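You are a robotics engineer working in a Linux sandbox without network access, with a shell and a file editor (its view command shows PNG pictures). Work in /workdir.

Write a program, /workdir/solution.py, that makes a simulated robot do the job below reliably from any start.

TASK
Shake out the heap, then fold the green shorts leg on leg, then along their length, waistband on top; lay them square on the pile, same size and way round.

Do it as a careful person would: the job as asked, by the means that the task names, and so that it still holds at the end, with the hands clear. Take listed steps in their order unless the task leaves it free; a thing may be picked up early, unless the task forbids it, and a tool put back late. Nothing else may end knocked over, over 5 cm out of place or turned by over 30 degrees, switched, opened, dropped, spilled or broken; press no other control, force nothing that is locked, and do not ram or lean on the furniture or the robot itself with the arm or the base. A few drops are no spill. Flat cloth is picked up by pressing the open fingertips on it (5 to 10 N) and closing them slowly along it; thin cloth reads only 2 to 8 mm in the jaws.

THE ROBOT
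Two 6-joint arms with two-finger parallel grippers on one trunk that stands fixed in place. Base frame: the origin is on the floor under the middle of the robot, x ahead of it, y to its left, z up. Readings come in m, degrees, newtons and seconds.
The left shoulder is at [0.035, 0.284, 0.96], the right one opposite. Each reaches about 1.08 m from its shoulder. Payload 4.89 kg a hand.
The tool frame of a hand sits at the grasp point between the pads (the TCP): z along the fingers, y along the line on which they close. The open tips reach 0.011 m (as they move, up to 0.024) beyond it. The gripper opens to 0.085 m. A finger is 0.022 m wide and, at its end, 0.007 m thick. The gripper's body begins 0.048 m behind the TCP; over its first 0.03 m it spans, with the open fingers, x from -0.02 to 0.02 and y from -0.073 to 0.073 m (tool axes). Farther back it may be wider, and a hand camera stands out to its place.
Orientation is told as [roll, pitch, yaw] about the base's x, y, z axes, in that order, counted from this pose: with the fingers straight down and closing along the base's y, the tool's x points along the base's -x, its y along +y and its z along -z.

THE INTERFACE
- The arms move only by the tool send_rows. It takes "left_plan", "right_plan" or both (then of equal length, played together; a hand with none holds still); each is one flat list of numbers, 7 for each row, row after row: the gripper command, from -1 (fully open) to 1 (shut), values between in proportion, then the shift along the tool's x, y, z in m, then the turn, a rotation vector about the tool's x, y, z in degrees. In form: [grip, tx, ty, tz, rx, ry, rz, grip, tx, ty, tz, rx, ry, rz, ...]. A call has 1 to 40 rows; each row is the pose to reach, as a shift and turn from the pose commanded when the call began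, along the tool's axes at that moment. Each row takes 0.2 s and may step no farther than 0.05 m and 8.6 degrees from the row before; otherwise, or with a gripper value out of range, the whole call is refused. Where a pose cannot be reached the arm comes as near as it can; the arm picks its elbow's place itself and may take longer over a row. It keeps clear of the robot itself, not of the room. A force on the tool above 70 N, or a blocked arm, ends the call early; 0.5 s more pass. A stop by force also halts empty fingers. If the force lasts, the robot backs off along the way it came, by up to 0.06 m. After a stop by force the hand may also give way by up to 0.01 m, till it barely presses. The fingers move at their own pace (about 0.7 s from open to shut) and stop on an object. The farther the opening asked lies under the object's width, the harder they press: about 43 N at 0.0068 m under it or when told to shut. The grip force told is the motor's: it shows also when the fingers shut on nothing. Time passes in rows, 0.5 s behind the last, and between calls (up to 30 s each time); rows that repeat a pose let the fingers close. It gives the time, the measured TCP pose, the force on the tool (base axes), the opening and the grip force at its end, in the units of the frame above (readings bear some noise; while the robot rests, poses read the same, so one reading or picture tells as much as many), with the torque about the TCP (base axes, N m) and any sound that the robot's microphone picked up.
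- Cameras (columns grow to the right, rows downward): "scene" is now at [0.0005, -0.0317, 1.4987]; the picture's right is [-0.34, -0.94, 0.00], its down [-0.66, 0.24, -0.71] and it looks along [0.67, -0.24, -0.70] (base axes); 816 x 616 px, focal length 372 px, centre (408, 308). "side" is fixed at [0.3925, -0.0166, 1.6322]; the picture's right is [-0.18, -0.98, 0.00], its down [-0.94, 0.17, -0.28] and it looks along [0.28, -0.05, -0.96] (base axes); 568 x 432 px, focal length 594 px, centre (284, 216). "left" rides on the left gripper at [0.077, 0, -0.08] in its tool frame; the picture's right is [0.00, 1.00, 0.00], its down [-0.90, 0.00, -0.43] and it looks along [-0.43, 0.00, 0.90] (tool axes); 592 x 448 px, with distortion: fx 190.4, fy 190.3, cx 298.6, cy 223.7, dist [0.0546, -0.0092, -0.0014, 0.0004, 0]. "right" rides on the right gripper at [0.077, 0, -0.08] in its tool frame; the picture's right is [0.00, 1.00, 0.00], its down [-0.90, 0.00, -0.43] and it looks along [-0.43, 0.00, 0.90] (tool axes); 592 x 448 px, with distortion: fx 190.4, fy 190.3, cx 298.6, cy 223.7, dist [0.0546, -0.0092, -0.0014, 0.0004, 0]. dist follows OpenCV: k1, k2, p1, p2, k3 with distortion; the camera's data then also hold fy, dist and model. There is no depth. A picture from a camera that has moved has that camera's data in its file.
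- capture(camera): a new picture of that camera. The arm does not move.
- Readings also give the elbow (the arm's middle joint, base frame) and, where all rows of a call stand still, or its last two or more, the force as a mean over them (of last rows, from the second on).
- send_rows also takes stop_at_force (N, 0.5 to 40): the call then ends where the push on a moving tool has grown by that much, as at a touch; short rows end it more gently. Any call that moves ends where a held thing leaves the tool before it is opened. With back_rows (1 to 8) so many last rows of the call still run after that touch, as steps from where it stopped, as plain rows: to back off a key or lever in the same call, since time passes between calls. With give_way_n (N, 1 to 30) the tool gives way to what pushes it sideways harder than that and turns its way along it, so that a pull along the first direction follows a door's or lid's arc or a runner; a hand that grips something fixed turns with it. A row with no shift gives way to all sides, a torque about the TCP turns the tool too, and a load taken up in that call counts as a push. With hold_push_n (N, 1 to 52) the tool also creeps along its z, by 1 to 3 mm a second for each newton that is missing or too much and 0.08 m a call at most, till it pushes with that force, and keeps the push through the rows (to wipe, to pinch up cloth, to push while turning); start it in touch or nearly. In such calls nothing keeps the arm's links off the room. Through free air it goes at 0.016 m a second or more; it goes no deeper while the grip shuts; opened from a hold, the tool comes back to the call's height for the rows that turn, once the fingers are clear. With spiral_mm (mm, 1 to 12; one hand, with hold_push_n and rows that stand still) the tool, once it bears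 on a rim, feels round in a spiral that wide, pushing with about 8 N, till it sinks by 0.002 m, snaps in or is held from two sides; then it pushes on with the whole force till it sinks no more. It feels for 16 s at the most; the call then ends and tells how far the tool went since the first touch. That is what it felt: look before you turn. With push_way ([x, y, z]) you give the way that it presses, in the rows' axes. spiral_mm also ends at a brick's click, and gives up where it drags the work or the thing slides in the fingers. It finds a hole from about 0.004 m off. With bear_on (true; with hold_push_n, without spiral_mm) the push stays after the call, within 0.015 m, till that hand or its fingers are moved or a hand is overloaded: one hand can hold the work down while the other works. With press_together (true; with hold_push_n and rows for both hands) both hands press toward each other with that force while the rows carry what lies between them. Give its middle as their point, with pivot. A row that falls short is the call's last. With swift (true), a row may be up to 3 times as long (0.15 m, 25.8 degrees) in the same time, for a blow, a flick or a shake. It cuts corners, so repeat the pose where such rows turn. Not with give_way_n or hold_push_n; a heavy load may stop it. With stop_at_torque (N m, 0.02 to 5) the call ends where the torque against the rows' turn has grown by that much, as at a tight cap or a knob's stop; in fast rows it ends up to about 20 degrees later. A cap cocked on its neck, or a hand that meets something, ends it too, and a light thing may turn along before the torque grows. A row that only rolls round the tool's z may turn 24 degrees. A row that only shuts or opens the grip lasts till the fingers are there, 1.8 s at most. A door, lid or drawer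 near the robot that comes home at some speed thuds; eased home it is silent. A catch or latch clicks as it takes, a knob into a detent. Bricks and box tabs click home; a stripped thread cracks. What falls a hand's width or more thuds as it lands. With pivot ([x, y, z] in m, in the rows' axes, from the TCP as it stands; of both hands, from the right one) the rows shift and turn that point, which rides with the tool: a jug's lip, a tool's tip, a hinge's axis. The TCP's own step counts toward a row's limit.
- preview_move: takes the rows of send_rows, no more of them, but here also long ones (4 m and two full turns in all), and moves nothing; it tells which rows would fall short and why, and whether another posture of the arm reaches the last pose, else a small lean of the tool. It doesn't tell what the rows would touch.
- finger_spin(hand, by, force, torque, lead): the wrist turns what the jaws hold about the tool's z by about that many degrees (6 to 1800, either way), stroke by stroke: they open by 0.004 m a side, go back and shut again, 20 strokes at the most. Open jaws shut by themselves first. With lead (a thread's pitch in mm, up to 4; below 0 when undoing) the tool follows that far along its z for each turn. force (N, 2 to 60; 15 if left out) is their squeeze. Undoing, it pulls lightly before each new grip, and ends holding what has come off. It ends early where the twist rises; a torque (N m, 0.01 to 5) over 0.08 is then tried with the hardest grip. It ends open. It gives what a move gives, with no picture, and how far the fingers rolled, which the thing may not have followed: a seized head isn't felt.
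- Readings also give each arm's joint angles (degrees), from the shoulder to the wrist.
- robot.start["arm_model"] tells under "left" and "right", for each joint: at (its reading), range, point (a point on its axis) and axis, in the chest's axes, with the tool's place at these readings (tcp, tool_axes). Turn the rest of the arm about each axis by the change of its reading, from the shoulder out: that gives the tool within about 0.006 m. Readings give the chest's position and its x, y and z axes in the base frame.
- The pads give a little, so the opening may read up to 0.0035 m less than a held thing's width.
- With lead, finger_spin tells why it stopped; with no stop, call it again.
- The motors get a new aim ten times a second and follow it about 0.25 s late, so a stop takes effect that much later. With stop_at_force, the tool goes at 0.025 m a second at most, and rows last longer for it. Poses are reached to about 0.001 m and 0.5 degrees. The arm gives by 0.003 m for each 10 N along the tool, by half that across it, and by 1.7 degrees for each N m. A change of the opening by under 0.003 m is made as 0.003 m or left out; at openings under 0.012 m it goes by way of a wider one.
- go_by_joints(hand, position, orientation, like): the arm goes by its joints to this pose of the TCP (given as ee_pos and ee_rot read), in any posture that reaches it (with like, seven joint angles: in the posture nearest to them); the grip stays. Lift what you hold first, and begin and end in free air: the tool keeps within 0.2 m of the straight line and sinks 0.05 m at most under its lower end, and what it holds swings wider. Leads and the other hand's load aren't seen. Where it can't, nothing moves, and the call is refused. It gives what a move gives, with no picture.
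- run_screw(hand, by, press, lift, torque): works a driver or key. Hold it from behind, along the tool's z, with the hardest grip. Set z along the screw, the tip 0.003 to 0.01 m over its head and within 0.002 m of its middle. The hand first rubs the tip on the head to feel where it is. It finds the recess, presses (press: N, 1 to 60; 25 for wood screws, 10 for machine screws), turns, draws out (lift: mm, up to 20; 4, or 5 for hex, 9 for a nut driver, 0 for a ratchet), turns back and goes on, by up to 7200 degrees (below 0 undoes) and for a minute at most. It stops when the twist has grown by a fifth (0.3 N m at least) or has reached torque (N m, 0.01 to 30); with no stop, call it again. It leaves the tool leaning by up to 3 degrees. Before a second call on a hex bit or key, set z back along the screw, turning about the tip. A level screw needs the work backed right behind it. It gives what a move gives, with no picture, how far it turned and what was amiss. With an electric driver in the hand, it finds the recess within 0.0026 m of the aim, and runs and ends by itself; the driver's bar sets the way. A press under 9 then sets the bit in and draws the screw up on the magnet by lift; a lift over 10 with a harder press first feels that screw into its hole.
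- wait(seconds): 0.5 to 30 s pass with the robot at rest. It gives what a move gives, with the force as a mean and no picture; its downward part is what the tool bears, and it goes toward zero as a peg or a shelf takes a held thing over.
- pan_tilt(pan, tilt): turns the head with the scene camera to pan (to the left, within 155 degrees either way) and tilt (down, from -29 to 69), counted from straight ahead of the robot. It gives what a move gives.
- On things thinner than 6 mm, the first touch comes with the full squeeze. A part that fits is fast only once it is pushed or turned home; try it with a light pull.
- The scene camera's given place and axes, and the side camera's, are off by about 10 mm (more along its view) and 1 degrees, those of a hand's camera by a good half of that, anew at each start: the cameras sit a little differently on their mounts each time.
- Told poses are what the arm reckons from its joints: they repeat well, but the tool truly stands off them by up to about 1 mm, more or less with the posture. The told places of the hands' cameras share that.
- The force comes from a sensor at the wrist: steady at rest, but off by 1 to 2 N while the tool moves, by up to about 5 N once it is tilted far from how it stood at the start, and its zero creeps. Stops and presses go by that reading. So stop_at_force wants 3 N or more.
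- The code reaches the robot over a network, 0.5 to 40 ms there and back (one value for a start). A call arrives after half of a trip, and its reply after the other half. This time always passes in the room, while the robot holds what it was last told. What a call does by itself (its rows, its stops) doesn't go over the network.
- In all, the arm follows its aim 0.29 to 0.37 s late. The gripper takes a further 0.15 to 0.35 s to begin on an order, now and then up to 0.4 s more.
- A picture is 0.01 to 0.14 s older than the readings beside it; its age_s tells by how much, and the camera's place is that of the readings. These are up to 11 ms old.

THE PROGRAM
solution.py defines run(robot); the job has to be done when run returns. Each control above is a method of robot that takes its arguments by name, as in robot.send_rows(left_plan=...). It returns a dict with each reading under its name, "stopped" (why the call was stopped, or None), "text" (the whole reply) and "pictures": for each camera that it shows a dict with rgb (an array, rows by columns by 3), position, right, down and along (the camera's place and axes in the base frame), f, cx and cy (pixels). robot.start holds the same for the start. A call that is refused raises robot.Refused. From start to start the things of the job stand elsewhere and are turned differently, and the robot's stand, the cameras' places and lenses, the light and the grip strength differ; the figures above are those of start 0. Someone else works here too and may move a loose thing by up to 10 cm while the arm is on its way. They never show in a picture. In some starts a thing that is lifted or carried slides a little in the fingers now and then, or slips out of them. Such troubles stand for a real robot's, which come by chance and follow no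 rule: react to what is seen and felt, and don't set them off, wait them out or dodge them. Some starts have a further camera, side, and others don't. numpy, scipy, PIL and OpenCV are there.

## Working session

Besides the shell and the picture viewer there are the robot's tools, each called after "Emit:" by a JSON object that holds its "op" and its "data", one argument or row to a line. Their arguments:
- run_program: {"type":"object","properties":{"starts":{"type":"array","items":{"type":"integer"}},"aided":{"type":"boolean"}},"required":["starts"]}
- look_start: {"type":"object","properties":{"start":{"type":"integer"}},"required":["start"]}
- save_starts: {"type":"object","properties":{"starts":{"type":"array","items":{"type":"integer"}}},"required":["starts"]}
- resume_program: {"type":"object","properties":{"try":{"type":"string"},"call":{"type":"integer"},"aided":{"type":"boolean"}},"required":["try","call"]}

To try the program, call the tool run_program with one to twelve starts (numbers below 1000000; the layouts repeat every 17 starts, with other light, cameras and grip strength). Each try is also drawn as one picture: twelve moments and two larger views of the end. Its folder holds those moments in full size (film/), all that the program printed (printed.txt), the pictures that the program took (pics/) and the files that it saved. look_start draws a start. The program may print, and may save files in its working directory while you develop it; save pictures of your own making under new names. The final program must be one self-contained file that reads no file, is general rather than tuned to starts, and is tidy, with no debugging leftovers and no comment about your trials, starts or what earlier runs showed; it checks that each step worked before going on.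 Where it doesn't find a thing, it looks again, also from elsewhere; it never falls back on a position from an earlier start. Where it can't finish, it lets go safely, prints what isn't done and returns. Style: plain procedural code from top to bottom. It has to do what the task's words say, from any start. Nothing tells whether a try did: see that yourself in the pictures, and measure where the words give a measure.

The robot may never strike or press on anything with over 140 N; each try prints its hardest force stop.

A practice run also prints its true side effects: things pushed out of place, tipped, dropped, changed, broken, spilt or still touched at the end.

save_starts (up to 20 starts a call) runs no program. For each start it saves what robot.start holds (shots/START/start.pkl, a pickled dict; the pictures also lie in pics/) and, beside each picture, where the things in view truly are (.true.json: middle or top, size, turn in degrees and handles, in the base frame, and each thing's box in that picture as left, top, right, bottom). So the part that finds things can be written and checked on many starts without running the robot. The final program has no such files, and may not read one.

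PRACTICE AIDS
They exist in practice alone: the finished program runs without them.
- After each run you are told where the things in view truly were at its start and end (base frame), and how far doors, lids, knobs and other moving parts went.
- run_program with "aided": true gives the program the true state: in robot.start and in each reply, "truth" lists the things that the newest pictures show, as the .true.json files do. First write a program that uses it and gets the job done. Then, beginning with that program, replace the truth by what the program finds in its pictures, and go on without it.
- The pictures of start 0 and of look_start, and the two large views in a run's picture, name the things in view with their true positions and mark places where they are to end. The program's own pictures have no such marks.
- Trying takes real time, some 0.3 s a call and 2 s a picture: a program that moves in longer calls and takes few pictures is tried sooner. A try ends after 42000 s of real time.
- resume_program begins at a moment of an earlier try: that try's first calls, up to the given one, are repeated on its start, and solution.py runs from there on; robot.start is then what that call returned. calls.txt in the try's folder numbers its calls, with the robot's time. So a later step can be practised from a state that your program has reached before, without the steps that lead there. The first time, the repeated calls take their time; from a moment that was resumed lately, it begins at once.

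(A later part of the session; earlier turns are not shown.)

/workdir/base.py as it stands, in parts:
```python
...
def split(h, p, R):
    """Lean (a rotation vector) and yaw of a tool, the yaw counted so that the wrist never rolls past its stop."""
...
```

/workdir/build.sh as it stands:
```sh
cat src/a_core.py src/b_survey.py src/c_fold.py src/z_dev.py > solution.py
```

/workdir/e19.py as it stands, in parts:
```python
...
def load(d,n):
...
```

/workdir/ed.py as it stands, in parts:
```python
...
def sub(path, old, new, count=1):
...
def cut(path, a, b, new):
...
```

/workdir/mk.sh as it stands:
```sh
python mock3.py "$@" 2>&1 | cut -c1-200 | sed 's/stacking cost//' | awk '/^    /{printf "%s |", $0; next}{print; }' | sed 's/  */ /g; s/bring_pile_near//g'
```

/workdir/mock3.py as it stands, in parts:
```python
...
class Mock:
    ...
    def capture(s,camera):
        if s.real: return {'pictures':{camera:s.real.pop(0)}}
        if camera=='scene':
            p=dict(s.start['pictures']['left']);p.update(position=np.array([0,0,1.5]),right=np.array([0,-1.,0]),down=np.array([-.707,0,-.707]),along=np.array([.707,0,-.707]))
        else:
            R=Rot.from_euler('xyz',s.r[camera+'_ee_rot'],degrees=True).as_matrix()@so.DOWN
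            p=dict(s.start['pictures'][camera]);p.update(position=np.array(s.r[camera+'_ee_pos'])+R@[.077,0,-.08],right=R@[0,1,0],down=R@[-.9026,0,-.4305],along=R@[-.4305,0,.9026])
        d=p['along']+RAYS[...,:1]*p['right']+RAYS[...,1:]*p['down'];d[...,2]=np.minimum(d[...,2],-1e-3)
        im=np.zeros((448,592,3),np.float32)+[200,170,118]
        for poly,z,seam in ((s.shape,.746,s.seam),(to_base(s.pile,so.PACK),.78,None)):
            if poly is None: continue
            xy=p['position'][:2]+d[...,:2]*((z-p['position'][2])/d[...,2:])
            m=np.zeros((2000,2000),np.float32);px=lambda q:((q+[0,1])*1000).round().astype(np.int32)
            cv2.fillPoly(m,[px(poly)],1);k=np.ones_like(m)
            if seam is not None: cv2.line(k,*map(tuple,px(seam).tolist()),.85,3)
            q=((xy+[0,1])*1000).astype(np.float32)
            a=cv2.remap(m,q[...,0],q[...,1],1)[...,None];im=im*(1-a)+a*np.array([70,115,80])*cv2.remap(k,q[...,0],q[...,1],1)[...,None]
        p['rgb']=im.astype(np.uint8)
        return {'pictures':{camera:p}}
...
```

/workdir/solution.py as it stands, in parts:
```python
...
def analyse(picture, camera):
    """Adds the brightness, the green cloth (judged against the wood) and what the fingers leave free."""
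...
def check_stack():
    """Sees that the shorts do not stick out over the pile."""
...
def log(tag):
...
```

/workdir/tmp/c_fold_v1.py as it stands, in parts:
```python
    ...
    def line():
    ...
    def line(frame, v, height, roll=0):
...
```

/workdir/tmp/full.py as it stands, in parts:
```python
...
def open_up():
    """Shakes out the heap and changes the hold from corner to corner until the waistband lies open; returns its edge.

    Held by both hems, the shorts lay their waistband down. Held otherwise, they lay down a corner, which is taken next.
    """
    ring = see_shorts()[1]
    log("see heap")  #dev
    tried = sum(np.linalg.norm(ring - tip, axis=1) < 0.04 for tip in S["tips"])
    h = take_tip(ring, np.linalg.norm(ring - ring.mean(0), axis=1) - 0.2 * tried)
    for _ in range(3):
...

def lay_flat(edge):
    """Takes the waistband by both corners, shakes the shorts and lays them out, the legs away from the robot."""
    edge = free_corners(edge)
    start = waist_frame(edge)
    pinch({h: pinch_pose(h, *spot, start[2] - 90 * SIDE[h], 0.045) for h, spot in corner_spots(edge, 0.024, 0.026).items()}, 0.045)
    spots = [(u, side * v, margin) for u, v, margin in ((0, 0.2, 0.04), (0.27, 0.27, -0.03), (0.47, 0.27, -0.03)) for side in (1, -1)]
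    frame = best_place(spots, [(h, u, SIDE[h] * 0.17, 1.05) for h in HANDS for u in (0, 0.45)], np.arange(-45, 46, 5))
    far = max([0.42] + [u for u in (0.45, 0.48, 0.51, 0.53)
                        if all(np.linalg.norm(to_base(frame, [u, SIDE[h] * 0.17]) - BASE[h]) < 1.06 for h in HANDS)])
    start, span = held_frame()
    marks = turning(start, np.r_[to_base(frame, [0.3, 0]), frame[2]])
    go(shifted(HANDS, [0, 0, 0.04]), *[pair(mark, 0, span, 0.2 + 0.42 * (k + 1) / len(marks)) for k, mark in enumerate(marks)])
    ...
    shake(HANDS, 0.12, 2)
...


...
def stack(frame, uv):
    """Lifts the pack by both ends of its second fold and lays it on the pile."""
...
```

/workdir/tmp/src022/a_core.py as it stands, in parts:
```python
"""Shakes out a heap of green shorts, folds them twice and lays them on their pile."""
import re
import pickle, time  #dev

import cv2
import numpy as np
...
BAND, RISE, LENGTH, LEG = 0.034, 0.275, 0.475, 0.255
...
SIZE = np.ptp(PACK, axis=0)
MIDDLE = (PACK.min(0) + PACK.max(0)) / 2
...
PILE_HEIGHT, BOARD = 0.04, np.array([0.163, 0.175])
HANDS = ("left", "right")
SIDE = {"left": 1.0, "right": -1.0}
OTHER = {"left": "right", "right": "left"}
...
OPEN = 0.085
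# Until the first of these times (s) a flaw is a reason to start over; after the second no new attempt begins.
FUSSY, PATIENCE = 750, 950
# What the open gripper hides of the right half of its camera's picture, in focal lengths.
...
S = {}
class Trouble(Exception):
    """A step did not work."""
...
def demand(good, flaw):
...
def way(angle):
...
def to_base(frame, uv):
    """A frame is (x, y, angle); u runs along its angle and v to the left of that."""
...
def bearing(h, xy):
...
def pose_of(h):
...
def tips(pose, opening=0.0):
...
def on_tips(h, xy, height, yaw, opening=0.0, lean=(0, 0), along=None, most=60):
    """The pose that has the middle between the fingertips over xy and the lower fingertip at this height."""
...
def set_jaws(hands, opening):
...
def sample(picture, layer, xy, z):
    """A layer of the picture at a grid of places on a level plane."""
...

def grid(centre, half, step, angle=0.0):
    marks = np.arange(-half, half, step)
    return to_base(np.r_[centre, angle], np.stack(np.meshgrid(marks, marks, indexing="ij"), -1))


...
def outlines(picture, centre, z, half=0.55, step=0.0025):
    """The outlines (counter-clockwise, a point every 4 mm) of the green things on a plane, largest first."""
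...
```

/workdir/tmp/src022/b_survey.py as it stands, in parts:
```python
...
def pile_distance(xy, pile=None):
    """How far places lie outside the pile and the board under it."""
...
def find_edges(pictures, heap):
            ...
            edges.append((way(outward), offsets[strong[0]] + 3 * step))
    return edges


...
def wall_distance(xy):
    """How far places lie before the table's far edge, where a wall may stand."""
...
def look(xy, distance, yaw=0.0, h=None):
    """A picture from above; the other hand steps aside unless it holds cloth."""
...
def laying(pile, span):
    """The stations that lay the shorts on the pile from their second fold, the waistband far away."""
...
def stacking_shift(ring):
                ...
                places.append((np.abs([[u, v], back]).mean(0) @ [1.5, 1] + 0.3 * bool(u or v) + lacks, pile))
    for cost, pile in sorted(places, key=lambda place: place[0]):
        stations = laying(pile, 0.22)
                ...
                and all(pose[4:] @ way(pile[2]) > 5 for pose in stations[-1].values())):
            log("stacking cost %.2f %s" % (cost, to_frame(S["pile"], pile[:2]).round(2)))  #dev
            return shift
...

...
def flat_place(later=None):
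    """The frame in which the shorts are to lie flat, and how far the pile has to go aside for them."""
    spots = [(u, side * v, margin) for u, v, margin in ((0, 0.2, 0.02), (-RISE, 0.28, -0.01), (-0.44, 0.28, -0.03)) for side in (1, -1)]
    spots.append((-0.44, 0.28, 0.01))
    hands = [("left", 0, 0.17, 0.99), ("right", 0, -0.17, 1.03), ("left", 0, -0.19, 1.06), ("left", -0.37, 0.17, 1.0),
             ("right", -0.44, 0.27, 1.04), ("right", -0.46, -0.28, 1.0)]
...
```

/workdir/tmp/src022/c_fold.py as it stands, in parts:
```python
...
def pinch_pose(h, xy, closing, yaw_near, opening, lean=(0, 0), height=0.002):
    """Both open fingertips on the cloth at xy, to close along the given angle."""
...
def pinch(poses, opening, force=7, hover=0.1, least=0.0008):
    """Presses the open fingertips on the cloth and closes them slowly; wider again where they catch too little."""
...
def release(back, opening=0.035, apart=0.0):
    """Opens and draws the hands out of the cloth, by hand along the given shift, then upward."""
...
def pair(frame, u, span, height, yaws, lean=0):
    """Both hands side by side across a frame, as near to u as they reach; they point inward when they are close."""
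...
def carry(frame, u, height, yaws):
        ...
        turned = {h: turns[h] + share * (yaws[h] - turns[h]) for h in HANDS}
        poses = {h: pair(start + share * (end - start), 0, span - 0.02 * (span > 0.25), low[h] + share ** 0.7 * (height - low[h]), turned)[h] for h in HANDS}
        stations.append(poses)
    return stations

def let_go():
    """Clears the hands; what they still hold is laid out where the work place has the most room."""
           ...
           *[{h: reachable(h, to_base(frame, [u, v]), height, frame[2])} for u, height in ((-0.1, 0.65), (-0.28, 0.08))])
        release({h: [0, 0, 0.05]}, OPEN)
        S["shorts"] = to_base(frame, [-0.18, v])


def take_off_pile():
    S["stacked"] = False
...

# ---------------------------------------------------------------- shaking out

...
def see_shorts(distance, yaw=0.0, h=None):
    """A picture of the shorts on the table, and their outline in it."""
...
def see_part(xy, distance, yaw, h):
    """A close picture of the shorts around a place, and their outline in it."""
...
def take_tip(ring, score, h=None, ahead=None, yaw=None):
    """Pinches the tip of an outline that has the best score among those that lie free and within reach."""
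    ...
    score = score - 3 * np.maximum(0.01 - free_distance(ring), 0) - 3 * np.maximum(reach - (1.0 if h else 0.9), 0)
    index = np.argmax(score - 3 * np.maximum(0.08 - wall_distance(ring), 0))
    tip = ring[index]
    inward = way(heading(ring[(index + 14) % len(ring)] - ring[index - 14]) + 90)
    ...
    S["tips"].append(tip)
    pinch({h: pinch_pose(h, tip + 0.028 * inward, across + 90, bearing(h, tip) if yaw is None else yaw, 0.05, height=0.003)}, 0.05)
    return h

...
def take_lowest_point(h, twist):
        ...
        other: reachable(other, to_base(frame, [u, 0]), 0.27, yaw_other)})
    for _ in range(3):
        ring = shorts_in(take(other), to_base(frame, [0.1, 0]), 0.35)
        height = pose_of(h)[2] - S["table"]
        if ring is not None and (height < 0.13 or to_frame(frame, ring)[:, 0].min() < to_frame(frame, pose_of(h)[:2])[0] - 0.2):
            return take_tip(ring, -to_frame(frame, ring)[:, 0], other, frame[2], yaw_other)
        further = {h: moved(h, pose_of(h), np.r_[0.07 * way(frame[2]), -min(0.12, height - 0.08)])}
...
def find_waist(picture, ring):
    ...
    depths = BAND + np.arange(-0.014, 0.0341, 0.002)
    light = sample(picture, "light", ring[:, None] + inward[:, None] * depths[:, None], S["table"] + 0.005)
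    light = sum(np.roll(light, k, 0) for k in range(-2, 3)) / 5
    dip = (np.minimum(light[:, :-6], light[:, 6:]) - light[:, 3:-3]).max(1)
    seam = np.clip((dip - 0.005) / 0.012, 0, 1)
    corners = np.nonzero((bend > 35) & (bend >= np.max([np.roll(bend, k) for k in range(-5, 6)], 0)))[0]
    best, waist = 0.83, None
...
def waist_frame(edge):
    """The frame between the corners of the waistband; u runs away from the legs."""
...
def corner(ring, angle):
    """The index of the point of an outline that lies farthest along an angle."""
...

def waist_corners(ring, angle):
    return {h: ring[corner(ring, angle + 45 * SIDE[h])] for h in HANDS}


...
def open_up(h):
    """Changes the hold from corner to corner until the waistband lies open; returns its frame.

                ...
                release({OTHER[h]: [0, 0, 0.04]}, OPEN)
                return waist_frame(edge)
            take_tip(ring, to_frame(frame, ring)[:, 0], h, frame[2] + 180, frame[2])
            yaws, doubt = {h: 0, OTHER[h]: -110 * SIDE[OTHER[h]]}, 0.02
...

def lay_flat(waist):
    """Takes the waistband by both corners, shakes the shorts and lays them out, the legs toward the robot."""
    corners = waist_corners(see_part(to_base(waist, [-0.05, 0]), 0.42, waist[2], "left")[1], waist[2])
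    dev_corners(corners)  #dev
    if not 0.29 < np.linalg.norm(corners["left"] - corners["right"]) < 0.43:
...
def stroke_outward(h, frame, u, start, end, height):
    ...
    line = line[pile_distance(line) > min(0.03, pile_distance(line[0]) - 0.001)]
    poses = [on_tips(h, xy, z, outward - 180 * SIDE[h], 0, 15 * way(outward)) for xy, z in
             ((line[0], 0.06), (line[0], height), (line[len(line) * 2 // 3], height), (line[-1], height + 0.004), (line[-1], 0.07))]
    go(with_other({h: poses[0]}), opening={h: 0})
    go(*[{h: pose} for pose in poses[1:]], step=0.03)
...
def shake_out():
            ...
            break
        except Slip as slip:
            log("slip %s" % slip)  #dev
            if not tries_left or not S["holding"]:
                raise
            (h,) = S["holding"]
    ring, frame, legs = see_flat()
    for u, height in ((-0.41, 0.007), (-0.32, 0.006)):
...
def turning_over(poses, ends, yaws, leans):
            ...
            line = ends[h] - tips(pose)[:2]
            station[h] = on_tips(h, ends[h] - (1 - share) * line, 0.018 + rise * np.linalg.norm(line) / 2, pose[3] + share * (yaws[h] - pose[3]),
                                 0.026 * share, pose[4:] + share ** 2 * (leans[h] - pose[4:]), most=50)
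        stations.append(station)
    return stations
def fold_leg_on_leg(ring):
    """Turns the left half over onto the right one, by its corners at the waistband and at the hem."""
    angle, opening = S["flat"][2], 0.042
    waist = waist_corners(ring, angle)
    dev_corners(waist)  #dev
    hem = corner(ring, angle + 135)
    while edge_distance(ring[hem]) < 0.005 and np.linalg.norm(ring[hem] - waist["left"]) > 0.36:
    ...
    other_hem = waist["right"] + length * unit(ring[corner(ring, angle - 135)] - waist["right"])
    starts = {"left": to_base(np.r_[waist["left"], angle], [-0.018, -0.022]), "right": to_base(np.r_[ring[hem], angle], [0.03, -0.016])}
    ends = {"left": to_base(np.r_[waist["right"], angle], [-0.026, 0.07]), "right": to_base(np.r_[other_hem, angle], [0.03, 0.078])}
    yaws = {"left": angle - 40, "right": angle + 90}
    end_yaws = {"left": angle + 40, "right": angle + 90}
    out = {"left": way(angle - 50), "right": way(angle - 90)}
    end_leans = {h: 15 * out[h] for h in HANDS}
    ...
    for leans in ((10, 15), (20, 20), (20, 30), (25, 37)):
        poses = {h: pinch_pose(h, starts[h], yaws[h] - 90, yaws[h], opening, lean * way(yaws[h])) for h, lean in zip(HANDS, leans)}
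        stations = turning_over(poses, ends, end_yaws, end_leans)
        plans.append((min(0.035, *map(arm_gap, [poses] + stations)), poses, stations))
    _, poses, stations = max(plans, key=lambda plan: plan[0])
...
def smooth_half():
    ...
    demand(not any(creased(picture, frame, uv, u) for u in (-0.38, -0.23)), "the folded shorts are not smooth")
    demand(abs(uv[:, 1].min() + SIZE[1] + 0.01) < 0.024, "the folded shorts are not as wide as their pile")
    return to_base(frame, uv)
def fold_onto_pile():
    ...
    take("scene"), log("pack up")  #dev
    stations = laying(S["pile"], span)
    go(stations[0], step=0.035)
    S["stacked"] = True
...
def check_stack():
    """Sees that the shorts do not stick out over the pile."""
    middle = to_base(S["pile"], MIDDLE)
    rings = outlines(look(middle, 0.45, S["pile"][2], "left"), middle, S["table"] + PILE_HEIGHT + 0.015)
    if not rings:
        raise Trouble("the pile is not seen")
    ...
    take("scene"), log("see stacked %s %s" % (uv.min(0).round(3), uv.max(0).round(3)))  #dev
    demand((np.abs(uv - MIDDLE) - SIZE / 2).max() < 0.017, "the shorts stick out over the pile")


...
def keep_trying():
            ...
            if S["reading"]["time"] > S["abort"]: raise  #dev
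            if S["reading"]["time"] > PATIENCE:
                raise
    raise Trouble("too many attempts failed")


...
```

```bash
cd /workdir && cat ed.py && python - <<'E'
from ed import *
sub(A, 'import re\nimport pickle, time  #dev\n\n', 'import re, pickle, time  #dev\n')
sub(A, "FUSSY, PATIENCE = 750, 950", "FUSSY, PATIENCE = 850, 1050")
sub(A, '''def grid(centre, half, step, angle=0.0):
    marks = np.arange(-half, half, step)
    return to_base(np.r_[centre, angle], np.stack(np.meshgrid(marks, marks, indexing="ij"), -1))
''', '''def seam_depth(picture, rows, z):
    """For each row of places, which lie 2 mm apart: how dark the darkest thin line across it is."""
    light = cv2.blur(sample(picture, "light", rows, z), (1, 5))
    return (np.minimum(light[:, :-6], light[:, 6:]) - light[:, 3:-3]).max(1)


def grid(centre, half, step):
    marks = np.arange(-half, half, step)
    return np.stack(np.meshgrid(marks, marks, indexing="ij"), -1) + centre
''')
sub(C, '''    light = sample(picture, "light", ring[:, None] + inward[:, None] * depths[:, None], S["table"] + 0.005)
    light = sum(np.roll(light, k, 0) for k in range(-2, 3)) / 5
    dip = (np.minimum(light[:, :-6], light[:, 6:]) - light[:, 3:-3]).max(1)
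    seam = np.clip((dip - 0.005) / 0.012, 0, 1)
''', '''    depth = seam_depth(picture, ring[:, None] + inward[:, None] * depths[:, None], S["table"] + 0.005)
    seam = np.clip((depth - 0.005) / 0.012, 0, 1)
''')
sub(C, '''    index = np.argmax(score - 3 * np.maximum(0.08 - wall_distance(ring), 0))
''', '''    for hand in S["holding"]:
        score -= 3 * np.maximum(0.2 - np.linalg.norm(ring - tips(pose_of(hand))[:2], axis=1), 0)
    index = np.argmax(score - 3 * np.maximum(0.08 - wall_distance(ring), 0))
''')
sub(C, '''def waist_corners(ring, angle):
    return {h: ring[corner(ring, angle + 45 * SIDE[h])] for h in HANDS}
''', '''def waist_corners(ring, angle, edge=None):
    """The two far corners of an outline; with an edge, those that keep near its ends."""
    strays = (0, 0) if edge is None else np.maximum(np.linalg.norm(ring - edge[[0, -1], None], axis=2) - 0.035, 0)
    return {h: ring[np.argmax(ring @ way(angle + 45 * SIDE[h]) - stray)] for h, stray in zip(HANDS, strays)}
''')
sub(C, "until the waistband lies open; returns its frame.", "until the waistband lies open; returns its edge.")
sub(C, '''    for _ in range(3):
        set_jaws([OTHER[h]], OPEN)
''', '''    for _ in range(3):
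        if S["reading"]["time"] > PATIENCE:
            break
        set_jaws([OTHER[h]], OPEN)
''')
sub(C, "                return waist_frame(edge)\n", "                return edge\n")
sub(C, "def lay_flat(waist):", "def lay_flat(edge):")
sub(C, '''    corners = waist_corners(see_part(to_base(waist, [-0.05, 0]), 0.42, waist[2], "left")[1], waist[2])
''', '''    waist = waist_frame(edge)
    corners = waist_corners(see_part(to_base(waist, [-0.05, 0]), 0.42, waist[2], "left")[1], waist[2], edge)
''')
sub(C, '''    """Turns the left half over onto the right one, by its corners at the waistband and at the hem."""
''', '''    """Turns the left half over onto the right one, by its corners at the waistband and at the hem.

    The hem is mirrored about the middle between the legs' outer edges, since a corner may lie turned in.
    """
''')
sub(C, '''    starts = {"left": to_base(np.r_[waist["left"], angle]''', '''    legs = ring[np.abs((ring - waist["left"]) @ way(angle) + 0.375) < 0.045] @ way(angle + 90)
    if not len(legs):
        raise Trouble("the legs are not seen")
    other_hem += (legs.min() + legs.max() - (ring[hem] + other_hem) @ way(angle + 90)) * way(angle + 90)
    starts = {"left": to_base(np.r_[waist["left"], angle]''')
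sub(C, "demand(abs(uv[:, 1].min() + SIZE[1] + 0.01) < 0.024,", "demand(abs(uv[:, 1].min() + SIZE[1] + 0.005) < 0.018,")
sub(C, '''    stations = laying(S["pile"], span)
''', '''    centring = np.clip(-(uv[:, 1].min() + SIZE[1] + 0.005) / 2, -0.005, 0.008)
    stations = laying(np.r_[to_base(S["pile"], [0, centring]), S["pile"][2]], span)
''')
sub(C, '''    """Sees that the shorts do not stick out over the pile."""
    middle = to_base(S["pile"], MIDDLE)
    rings = outlines(look(middle, 0.45, S["pile"][2], "left"), middle, S["table"] + PILE_HEIGHT + 0.015)
''', '''    """Sees that the shorts do not stick out over the pile, and that the seam of their waistband shows on top."""
    middle = to_base(S["pile"], MIDDLE)
    picture = look(middle, 0.45, S["pile"][2], "left")
    rings = outlines(picture, middle, S["table"] + PILE_HEIGHT + 0.015)
''')
sub(C, '''    demand((np.abs(uv - MIDDLE) - SIZE / 2).max() < 0.017, "the shorts stick out over the pile")
''', '''    demand((np.abs(uv - MIDDLE) - SIZE / 2).max() < 0.015 and (np.ptp(uv, axis=0) - SIZE).max() < 0.025,
           "the shorts stick out over the pile")
    band = to_base(S["pile"], np.stack(np.meshgrid(np.arange(0.174, 0.255, 0.002), np.arange(-0.12, -0.02, 0.004)), -1))
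    demand(np.median(seam_depth(picture, band, S["table"] + PILE_HEIGHT + 0.025)) > 0.03, "the waistband does not lie on top")
''')
sub(C, '''            if S["reading"]["time"] > PATIENCE:
                raise
    raise''', '''            if S["reading"]["time"] > PATIENCE:
                raise
            print("Starting over:", trouble)
    raise''')
sub(C, '''        except Slip as slip:
            log("slip %s" % slip)  #dev
            if not tries_left or not S["holding"]:
                raise
''', '''        except Slip as slip:
            log("slip %s" % slip)  #dev
            if not tries_left or not S["holding"]:
                raise
            print("Taking hold anew:", slip)
''')
E
grep -n "grid(" src/*.py | grep -v "def grid\|meshgrid(" ; cat > final.sh <<'E'
cat src/a_core.py src/b_survey.py src/c_fold.py | grep -v '#dev$' > solution.py
E
sh build.sh && python e19.py && python e18.py | head -3
```

```text
A,B,C,Z='src/a_core.py','src/b_survey.py','src/c_fold.py','src/z_dev.py'
def sub(path, old, new, count=1):
    s=open(path).read()
    assert s.count(old)>=1,(path,old)
    open(path,'w').write(s.replace(old,new,count))
def cut(path, a, b, new):
    s=open(path).read();i=s.index(a);k=s.index(b,i) if b else len(s)
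    open(path,'w').write(s[:i]+new+s[k:])
src/a_core.py:368:    xy = grid(centre, half, step)
src/b_survey.py:7:    xy = grid([0.7, 0.15], 0.8, 0.01)
src/b_survey.py:45:    xy = grid(middle, bins * step, step)
src/b_survey.py:192:    xy = grid(heap, 0.5, 0.02).reshape(-1, 2)
022_start124 16 [141.   0.] [16.  0.] [16.  0.] edge [19.  1.]
022_start124 27 [104.   2.] [64.  2.] [20.  2.] edge [21.  2.]
39 [10.  8.  8.] [141.  64.  37.]
020_start100 45 seam 0.081 at 0.246 sd 0.002 | elsewhere 0.014 bend 0.06 [ 0.    -0.307] [ 0.297 -0.011]
020_start85 32 seam 0.129 at 0.238 sd 0.002 | elsewhere 0.015 bend 0.10 [ 0.005 -0.306] [ 0.289 -0.004]
020_start87 37 seam 0.058 at 0.238 sd 0.005 | elsewhere 0.006 bend 0.07 [-0.001 -0.311] [0.291 0.02 ]
```

```bash
cd /workdir && sed -i 's/(to_base(s.pile,so.PACK),.78,None)/(to_base(s.pile,so.PACK),.78,to_base(s.pile,[[.222,0],[.222,-.19]]))/' mock3.py && cat > e20.py <<'E'
import sys,glob,pickle,re,numpy as np,cv2
import solution as so
from solution import *
so.log=lambda t:None;so.take=lambda c:None
for d in sorted(glob.glob('runs/02[012]_start*')):
    L=open(d+'/log.txt').read().split('\n');n=None
    for i,l in enumerate(L):
        if l.startswith('    snap'): n=int(l.split()[1])
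        if l.startswith('[see stacked'):
            p=pickle.load(open(glob.glob(d+f'/snap_{n-1:02d}_*')[0],'rb'));S.update(p['S']);S['reading']={'time':0};p=analyse(p,'left');so.look=lambda *a:p
            try: check_stack();print(d[5:],'ok',end=' | ')
            except Trouble as t: print(d[5:],t,end=' | ')
E
python e20.py; echo; (sh mk.sh 0,1,2,3,4,5,6,7,8 x > tmp/o1.txt &  sh mk.sh 9,10,11,12,13,14,15,16 x > tmp/o2.txt; wait); cat tmp/o1.txt tmp/o2.txt | cut -c1-260
```

```text
020_start100 the shorts stick out over the pile | 020_start85 the shorts stick out over the pile | 020_start87 the shorts stick out over the pile | 020_start89 the shorts stick out over the pile | 020_start97 the shorts stick out over the pile | 021_start102 ok | 021_start103 ok | 021_start105 ok | 021_start108 ok | 021_start109 ok | 021_start110 ok | 021_start111 the shorts stick out over the pile | 022_start119 ok | 022_start123 ok | 022_start126 ok | 022_start129 ok | 022_start130 ok | 022_start131 the shorts stick out over the pile | 022_start132 ok | 022_start133 the shorts stick out over the pile | 022_start133 ok | 022_start134 ok | 022_start135 ok | 
 look 0.46 [-0. -0.16] |  0.46 [-0. -0.16] |  0.08 [0. 0.] |0 t 239 calls 113 [16, 14, 45, 32, 87, 24, 15, 12, 12, 14, 20] flat [0.92 0.09 5. ] aside 0.00 offset [ 0. -0.] gaps {'spread': 0.05, 'open_up': 0.02}
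 look 0.38 [ 0. -0.08] |  0.44 [ 0. -0.2] |  0.04 [0. 0.] |1 t 252 calls 119 [15, 24, 47, 32, 90, 24, 15, 12, 12, 15, 20] flat [0.97 0.16 0. ] aside 0.15 offset [ 0. -0.] gaps {'fold_ont': 0.03}
 look 0.04 [0. 0.] |  0.43 [-0. -0.22] |  0.02 [0. 0.] |2 t 242 calls 113 [16, 15, 45, 33, 89, 24, 15, 13, 12, 15, 19] flat [ 0.96 0.06 -5. ] aside 0.20 offset [ 0. -0.02] gaps {}
 look 0.12 [0. 0.] |  0.47 [-0.02 -0.24] |  0.04 [0. 0.] |3 t 252 calls 119 [15, 25, 45, 32, 88, 24, 15, 12, 12, 15, 20] flat [0.94 0.07 0. ] aside 0.20 offset [-0.01 0. ] gaps {'fold_leg': 0.05}
 look 0.55 [ 0.16 -0. ] |  0.55 [0.16 0. ] |  0.12 [0. 0.] |4 t 244 calls 113 [16, 18, 45, 33, 90, 23, 15, 12, 11, 13, 21] flat [ 0.85 0.09 15. ] aside 0.00 offset [ 0. -0.] gaps {'fold_ont': 0.03}
 look 0.38 [-0. -0.08] |  0.46 [-0. -0.22] |  0.05 [0. 0.] |5 t 253 calls 119 [15, 24, 45, 33, 91, 23, 15, 12, 12, 15, 20] flat [0.96 0.12 0. ] aside 0.15 offset [ 0. -0.] gaps {}
 look 0.64 [-0.14 -0.12] |  0.64 [-0.14 -0.12] |  0.24 [0. 0.] |6 t 249 calls 113 [15, 12, 45, 35, 93, 24, 15, 13, 12, 19, 21] flat [ 0.94 0.05 -5. ] aside 0.00 offset [ 0. -0.] gaps {}
 look 0.47 [-0.08 -0.04] |  0.57 [-0.08 -0.24] |  0.10 [0. 0.] |7 t 253 calls 119 [15, 24, 45, 33, 90, 24, 15, 12, 12, 16, 20] flat [0.95 0.11 0. ] aside 0.20 offset [0. 0.] gaps {'fold_leg': 0.03}
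 look 0.41 [-0. -0.1] |  0.50 [-0. -0.3] |  0.05 [0. 0.] |8 t 252 calls 119 [15, 25, 45, 33, 88, 23, 15, 12, 12, 16, 19] flat [0.96 0.1 0. ] aside 0.20 offset [ 0. -0.] gaps {'fold_leg': 0.04}
 look 0.40 [ 0. -0.1] |  0.51 [-0.02 -0.28] |  0.05 [0. 0.] |9 t 253 calls 119 [15, 25, 45, 33, 89, 24, 15, 12, 12, 16, 19] flat [0.95 0.08 0. ] aside 0.20 offset [ 0. -0.] gaps {'fold_leg': 0.04}
 look 0.46 [ 0. -0.16] |  0.46 [ 0. -0.16] |  0.08 [0. 0.] |10 t 240 calls 113 [17, 15, 45, 32, 89, 23, 15, 12, 11, 14, 19] flat [ 0.77 -0.06 25. ] aside 0.00 offset [-0. 0.] gaps {}
 ('look', 'right') (-0.021, [0.34, -0.24, 1.0, 87.46, 11.27, 7.25]) | look 0.54 [0.16 0. ] |  0.54 [ 0.16 -0. ] |  0.12 [0. 0.] |11 t 242 calls 113 [16, 18, 45, 34, 88, 23, 15, 12, 12, 13, 21] flat [ 0.87 0.13 20. ] aside 0.00 offset [ 0. -0.] gaps {'fold_ont'
 look 0.44 [ 0. -0.14] |  0.44 [-0. -0.14] |  0.07 [0. 0.] |12 t 241 calls 113 [16, 14, 45, 33, 90, 22, 15, 13, 12, 14, 20] flat [ 0.87 -0.14 -30. ] aside 0.00 offset [-0. -0.] gaps {'fold_leg': 0.04}
 look 1.13 [ 0.18 -0.2 ] |  0.97 [ 0.18 -0.32] |  0.75 [ 0.04 -0. ] |  0.46 [0. 0.] |13 t 276 calls 131 [16, 39, 45, 32, 89, 24, 15, 13, 12, 25, 19] flat [0.85 0.27 0. ] aside 0.10 offset [0. 0.] gaps {'fold_leg': 0.02, 'fold_ont': 0.04}
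 look 0.67 [-0.12 -0.1 ] |  0.75 [-0.12 -0.26] |  0.22 [0. 0.] |14 t 262 calls 125 [16, 33, 45, 33, 90, 23, 15, 13, 12, 16, 19] flat [ 1. 0.12 -5. ] aside 0.15 offset [ 0. -0.] gaps {'fold_leg': 0.05}
 look 0.56 [-0.06 -0.12] |  0.63 [-0.06 -0.34] |  0.12 [0. 0.] |15 t 253 calls 119 [15, 26, 44, 33, 89, 23, 15, 12, 12, 17, 20] flat [0.9 0.2 5. ] aside 0.20 offset [-0. -0.] gaps {}
 look 0.48 [-0. -0.16] |  0.53 [-0. -0.26] |  0.09 [0. 0.] |16 t 251 calls 119 [15, 24, 45, 34, 89, 23, 15, 13, 12, 15, 19] flat [ 1. 0.12 -5. ] aside 0.10 offset [-0. -0.] gaps {'fold_leg': 0.04}
```

```bash
cd /workdir && sh final.sh && python -c "import solution" && grep -n -i -E "dev|log\(|truth|pickle|open\(|Cap\b|abort" solution.py | grep -v "np.log"; awk 'length>130{print FILENAME":"FNR": "length}' solution.py; python -m pyflakes solution.py 2>&1 | head; wc solution.py; python - <<'E'
import ast,re
src=open('/workdir/solution.py').read();t=ast.parse(src)
names=[n.name for n in t.body if isinstance(n,(ast.FunctionDef,ast.ClassDef))]
print('unused',[n for n in names if len(re.findall(r'\b'+n+r'\b',src))<2])
for f in t.body:
    if isinstance(f,ast.FunctionDef):
        st={n.id for n in ast.walk(f) if isinstance(n,ast.Name) and isinstance(n.ctx,ast.Store)}|{a.arg for a in f.args.args}
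        ld={n.id for n in ast.walk(f) if isinstance(n,ast.Name) and isinstance(n.ctx,ast.Load)}
        if st-ld-{'_'}: print(f.name,st-ld)
        import builtins,solution
        allst=st|{a.arg for g in ast.walk(f) if isinstance(g,(ast.Lambda,ast.FunctionDef)) for a in g.args.args}|{g.name for g in ast.walk(f) if isinstance(g,(ast.FunctionDef,ast.ExceptHandler))}|({f.args.vararg.arg} if f.args.vararg else set())|({f.args.kwarg.arg} if f.args.kwarg else set())|{a.arg for a in f.args.kwonlyargs}
        miss=[n for n in ld-allst if not hasattr(builtins,n) and not hasattr(solution,n)]
        if miss: print('undefined',f.name,miss)
E
sed -n 1,50p solution.py; tail -60 solution.py
```

```text
solution.py:675: 136
solution.py:797: 157
solution.py:872: 131
solution.py:1060: 132
solution.py:1097: 145
solution.py:1119: 136
solution.py:1120: 132
solution.py:1127: 131
python3.13: No module named pyflakes
 1265  8102 60594 solution.py
unused ['run']
stacking_shift {'cost'}
"""Shakes out a heap of green shorts, folds them twice and lays them on their pile."""
import cv2
import numpy as np
from scipy.spatial import cKDTree
from scipy.spatial.transform import Rotation

# The cut of the shorts in m: half widths, lengths counted from the top of the waistband, and the width of a leg.
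WAIST, HIP = 0.184, 0.27
BAND, RISE, LENGTH, LEG = 0.034, 0.275, 0.475, 0.255
# A folded pair, seen from above: u from the second fold to the waistband, v to the left.
PACK = np.array([[0, 0], [0.002, -0.27], [0.06, -0.288], [0.182, -0.296], [0.194, -0.278], [0.194, -0.207], [0.226, -0.188],
                 [0.258, -0.185], [0.261, 0]])
SIZE = np.ptp(PACK, axis=0)
MIDDLE = (PACK.min(0) + PACK.max(0)) / 2
# The pile's height over the table, and half the size of the board under it.
PILE_HEIGHT, BOARD = 0.04, np.array([0.163, 0.175])

HANDS = ("left", "right")
SIDE = {"left": 1.0, "right": -1.0}
OTHER = {"left": "right", "right": "left"}
BASE = {h: np.array([0.06, 0.42 * SIDE[h]]) for h in HANDS}
DOWN = np.diag([-1.0, 1.0, -1.0])
OPEN = 0.085
# Until the first of these times (s) a flaw is a reason to start over; after the second no new attempt begins.
FUSSY, PATIENCE = 850, 1050
# What the open gripper hides of the right half of its camera's picture, in focal lengths.
FINGERS = np.array([[0.26, 0.6], [0.26, 0.11], [0.5, 0.11], [2.0, 0.9], [2.0, 2.0]])
S = {}


class Trouble(Exception):
    """A step did not work."""


class Slip(Trouble):
    """A hand has lost the cloth."""


def demand(good, flaw):
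    if not good and S["reading"]["time"] < FUSSY:
        raise Trouble(flaw)
    if not good:
        print("Not quite done:", flaw)


# ---------------------------------------------------------------- plane geometry

def unit(v):
    return np.asarray(v, float) / max(np.linalg.norm(v), 1e-9)

    picture = look(middle, 0.45, S["pile"][2], "left")
    rings = outlines(picture, middle, S["table"] + PILE_HEIGHT + 0.015)
    if not rings:
        raise Trouble("the pile is not seen")
    uv = to_frame(S["pile"], min(rings, key=lambda ring: np.linalg.norm(ring.mean(0) - middle)))
    demand((np.abs(uv - MIDDLE) - SIZE / 2).max() < 0.015 and (np.ptp(uv, axis=0) - SIZE).max() < 0.025,
           "the shorts stick out over the pile")
    band = to_base(S["pile"], np.stack(np.meshgrid(np.arange(0.174, 0.255, 0.002), np.arange(-0.12, -0.02, 0.004)), -1))
    demand(np.median(seam_depth(picture, band, S["table"] + PILE_HEIGHT + 0.025)) > 0.03, "the waistband does not lie on top")


# ---------------------------------------------------------------- the job

def fold_and_stack():
    slide_pile(S["aside"], 0.03)
    fold_leg_on_leg(shake_out())
    bring_pile_near(smooth_half())
    fold_onto_pile()
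    check_stack()


def keep_trying():
    """Does the job; after a step that did not work, it starts over from the heap."""
    for attempt in range(10):
        try:
            if attempt:
                let_go()
            if S["stacked"]:
                take_off_pile()
            fold_and_stack()
            return
        except Trouble as trouble:
            if S["reading"]["time"] > PATIENCE:
                raise
            print("Starting over:", trouble)
    raise Trouble("too many attempts failed")


def tidy_up():
    """Leaves the hands empty and the pile in its own place."""
    if S["holding"] or min(pose_of(h)[2] for h in HANDS) < S["table"] + 0.15:
        let_go()
    if S["offset"].any():
        slide_pile(np.zeros(2), 0.025)


def run(robot):
    S.update({"robot": robot, "reading": robot.start, "holding": set(), "wood": {}, "tips": [], "table": 0.0, "stacked": False,
              "opening": {h: OPEN for h in HANDS}, "camera shift": np.zeros(2), "offset": np.zeros(2)})
    try:
        survey()
        make_room()
        keep_trying()
    except Trouble as trouble:
        print("Not done:", trouble)
    try:
        tidy_up()
    except Trouble as trouble:
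        set_jaws(HANDS, OPEN)
        print("Not tidied up:", trouble)
```

```bash
cd /workdir && python - <<'E'
from ed import *
cut(C, "def take_off_pile():", "# ---------------------------------------------------------------- shaking out", "")
sub(C, '''        release({h: [0, 0, 0.05]}, OPEN)
        S["shorts"] = to_base(frame, [-0.18, v])
''', '''        release({h: [0, 0, 0.05]}, OPEN)
        S["shorts"], S["stacked"] = to_base(frame, [-0.18, v]), False
''')
sub(C, '''def fold_and_stack():''', '''def clear_pile():
    """Takes the shorts off the pile, or from beside it if it has to slide."""
    if S["stacked"]:
        S["stacked"] = False
        spot = to_base(S["pile"], [0.07, -0.12])
        pinch({"left": pinch_pose("left", spot, S["pile"][2], S["pile"][2] - 90, 0.06, height=PILE_HEIGHT + 0.015)}, 0.06)
    elif np.linalg.norm(S["aside"] - S["offset"]) > 0.03:
        ring = see_shorts(0.6)[1]
        if pile_distance(ring).min() < 0.05:
            take_tip(ring, pile_distance(ring))
    if S["holding"]:
        let_go()


def fold_and_stack():''')
sub(C, '''                let_go()
            if S["stacked"]:
                take_off_pile()
''', '''                let_go()
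                clear_pile()
''')
sub(B, '''    for cost, pile in sorted(places, key=lambda place: place[0]):''', '''    for _, pile in sorted(places, key=lambda place: place[0]):''')
sub(B, '''log("stacking cost %.2f %s" % (cost, to_frame''', '''log("stacking cost %.2f %s" % (_, to_frame''')
sub(B, '''    spots = [(u, side * v, margin) for u, v, margin in ((0, 0.2, 0.02), (-RISE, 0.28, -0.01), (-0.44, 0.28, -0.03)) for side in (1, -1)]
    spots.append((-0.44, 0.28, 0.01))
''', '''    half = ((0, 0.2, 0.02), (-RISE, 0.28, -0.01), (-0.44, 0.28, -0.03))
    spots = [(u, side * v, margin) for u, v, margin in half for side in (1, -1)] + [(-0.44, 0.28, 0.01)]
''')
sub(C, '''        poses = {h: pair(start + share * (end - start), 0, span - 0.02 * (span > 0.25), low[h] + share ** 0.7 * (height - low[h]), turned)[h] for h in HANDS}
        stations.append(poses)
''', '''        heights = {h: low[h] + share ** 0.7 * (height - low[h]) for h in HANDS}
        place = start + share * (end - start)
        stations.append({h: pair(place, 0, span - 0.02 * (span > 0.25), heights[h], turned)[h] for h in HANDS})
''')
sub(C, '''    pinch({h: pinch_pose(h, tip + 0.028 * inward, across + 90, bearing(h, tip) if yaw is None else yaw, 0.05, height=0.003)}, 0.05)
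''', '''    yaw = bearing(h, tip) if yaw is None else yaw
    pinch({h: pinch_pose(h, tip + 0.028 * inward, across + 90, yaw, 0.05, height=0.003)}, 0.05)
''')
sub(C, '''    poses = [on_tips(h, xy, z, outward - 180 * SIDE[h], 0, 15 * way(outward)) for xy, z in
             ((line[0], 0.06), (line[0], height), (line[len(line) * 2 // 3], height), (line[-1], height + 0.004), (line[-1], 0.07))]
''', '''    marks = (0, 0.06), (0, height), (len(line) * 2 // 3, height), (-1, height + 0.004), (-1, 0.07)
    poses = [on_tips(h, line[k], z, outward - 180 * SIDE[h], 0, 15 * way(outward)) for k, z in marks]
''')
sub(C, '''            station[h] = on_tips(h, ends[h] - (1 - share) * line, 0.018 + rise * np.linalg.norm(line) / 2, pose[3] + share * (yaws[h] - pose[3]),
                                 0.026 * share, pose[4:] + share ** 2 * (leans[h] - pose[4:]), most=50)
''', '''            yaw, lean = pose[3] + share * (yaws[h] - pose[3]), pose[4:] + share ** 2 * (leans[h] - pose[4:])
            height = 0.018 + rise * np.linalg.norm(line) / 2
            station[h] = on_tips(h, ends[h] - (1 - share) * line, height, yaw, 0.026 * share, lean, most=50)
''')
sub(C, '''    starts = {"left": to_base(np.r_[waist["left"], angle], [-0.018, -0.022]), "right": to_base(np.r_[ring[hem], angle], [0.03, -0.016])}
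    ends = {"left": to_base(np.r_[waist["right"], angle], [-0.026, 0.07]), "right": to_base(np.r_[other_hem, angle], [0.03, 0.078])}
''', '''    starts = {"left": to_base(np.r_[waist["left"], angle], [-0.018, -0.022]),
              "right": to_base(np.r_[ring[hem], angle], [0.03, -0.016])}
    ends = {"left": to_base(np.r_[waist["right"], angle], [-0.026, 0.07]),
            "right": to_base(np.r_[other_hem, angle], [0.03, 0.078])}
''')
sub(C, '''        poses = {h: pinch_pose(h, starts[h], yaws[h] - 90, yaws[h], opening, lean * way(yaws[h])) for h, lean in zip(HANDS, leans)}
''', '''        poses = {h: pinch_pose(h, starts[h], yaws[h] - 90, yaws[h], opening, lean * way(yaws[h]))
                 for h, lean in zip(HANDS, leans)}
''')
E
sh build.sh; (INJ=bring_pile_near:1 sh mk.sh 0,13,14 x > tmp/o1.txt &  (INJ=check_stack:1 sh mk.sh 2,16 x; sh mk.sh 5,12 x) > tmp/o2.txt; wait); cat tmp/o1.txt tmp/o2.txt | cut -c1-330
```

```text
 look 0.46 [-0. -0.16] |  0.46 [-0. -0.16] |  0.08 [0. 0.] | look trouble injected |Starting over: injected
  0.46 [-0. -0.16] |  0.08 [0. 0.] |0 t 445 calls 210 [16, 27, 90, 66, 177, 47, 30, 24, 24, 28, 3, 20] flat [0.92 0.09 5. ] aside 0.00 offset [-0. -0.] gaps {'spread': 0.05, 'open_up': 0.02}
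 look 1.13 [ 0.18 -0.2 ] |  0.97 [ 0.18 -0.32] |  0.75 [ 0.04 -0. ] |  0.46 [0. 0.] | look trouble injected |Starting over: injected
  0.97 [ 0.18 -0.32] |  0.75 [ 0.04 -0. ] |  0.46 [0. 0.] |13 t 532 calls 248 [16, 69, 91, 66, 180, 46, 30, 26, 24, 50, 15, 19] flat [0.85 0.27 0. ] aside 0.10 offset [0. 0.] gaps {'fold_leg': 0.02, 'fold_ont': 0.04}
 look 0.67 [-0.12 -0.1 ] |  0.75 [-0.12 -0.26] |  0.22 [0. 0.] | look trouble injected |Starting over: injected
  0.75 [-0.12 -0.26] |  0.22 [0. 0.] |14 t 476 calls 222 [16, 47, 89, 68, 181, 47, 30, 26, 24, 32, 3, 19] flat [ 1. 0.12 -5. ] aside 0.15 offset [0. 0.] gaps {'fold_leg': 0.05}
 look 0.04 [0. 0.] |  0.43 [-0. -0.22] |  0.02 [0. 0.] | look trouble injected |Starting over: injected
  0.43 [-0. -0.22] |  0.02 [0. 0.] |2 t 485 calls 228 [16, 29, 90, 65, 176, 48, 30, 26, 24, 30, 38, 15] flat [ 0.96 0.06 -5. ] aside 0.20 offset [ 0. -0.02] gaps {}
 look 0.48 [-0. -0.16] |  0.53 [-0. -0.26] |  0.09 [0. 0.] | look trouble injected |Starting over: injected
  0.52 [ 0. -0.26] |  0.09 [0. 0.] |16 t 498 calls 234 [15, 38, 91, 67, 180, 46, 30, 26, 24, 30, 38, 15] flat [ 1. 0.12 -5. ] aside 0.10 offset [-0. -0.] gaps {'fold_leg': 0.04}
 look 0.38 [-0. -0.08] |  0.46 [-0. -0.22] |  0.05 [0. 0.] |5 t 253 calls 119 [15, 24, 45, 33, 91, 23, 15, 12, 12, 15, 20] flat [0.96 0.12 0. ] aside 0.15 offset [ 0. -0.] gaps {}
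 look 0.44 [ 0. -0.14] |  0.44 [-0. -0.14] |  0.07 [0. 0.] |12 t 241 calls 113 [16, 14, 45, 33, 90, 22, 15, 13, 12, 14, 20] flat [ 0.87 -0.14 -30. ] aside 0.00 offset [-0. -0.] gaps {'fold_leg': 0.04}
```

```bash
cd /workdir && sh final.sh && python -c "import solution" && awk 'length>130{print FILENAME":"FNR": "length}' solution.py; grep -c "" solution.py; grep -n -E "#dev|dev_|truth|pickle| log\(" solution.py; mkdir -p tmp/src023 && cp src/*.py solution.py tmp/src023/; df -h /workdir | tail -1; cat runs/022_start119/calls.txt | head -20; ls runs/022_start119/pics | head -8
```

```text
1277
/dev/vda        252G  6.4G   75G   8% /
1 1.9 s send_rows
2 3.0 s pan_tilt
3 3.0 s capture
4 3.1 s capture
5 3.1 s capture
6 8.5 s send_rows
7 11.9 s send_rows
8 13.1 s send_rows
9 14.8 s send_rows
10 18.1 s send_rows
11 18.1 s capture
12 22.7 s send_rows
13 22.7 s capture
14 27.5 s pan_tilt
15 29.6 s send_rows
16 29.6 s capture
17 32.0 s send_rows
18 32.0 s capture
19 35.3 s send_rows
20 36.6 s send_rows
000_left.json
000_left.png
000_right.json
000_right.png
000_scene.json
000_scene.png
000_side.json
000_side.png
```

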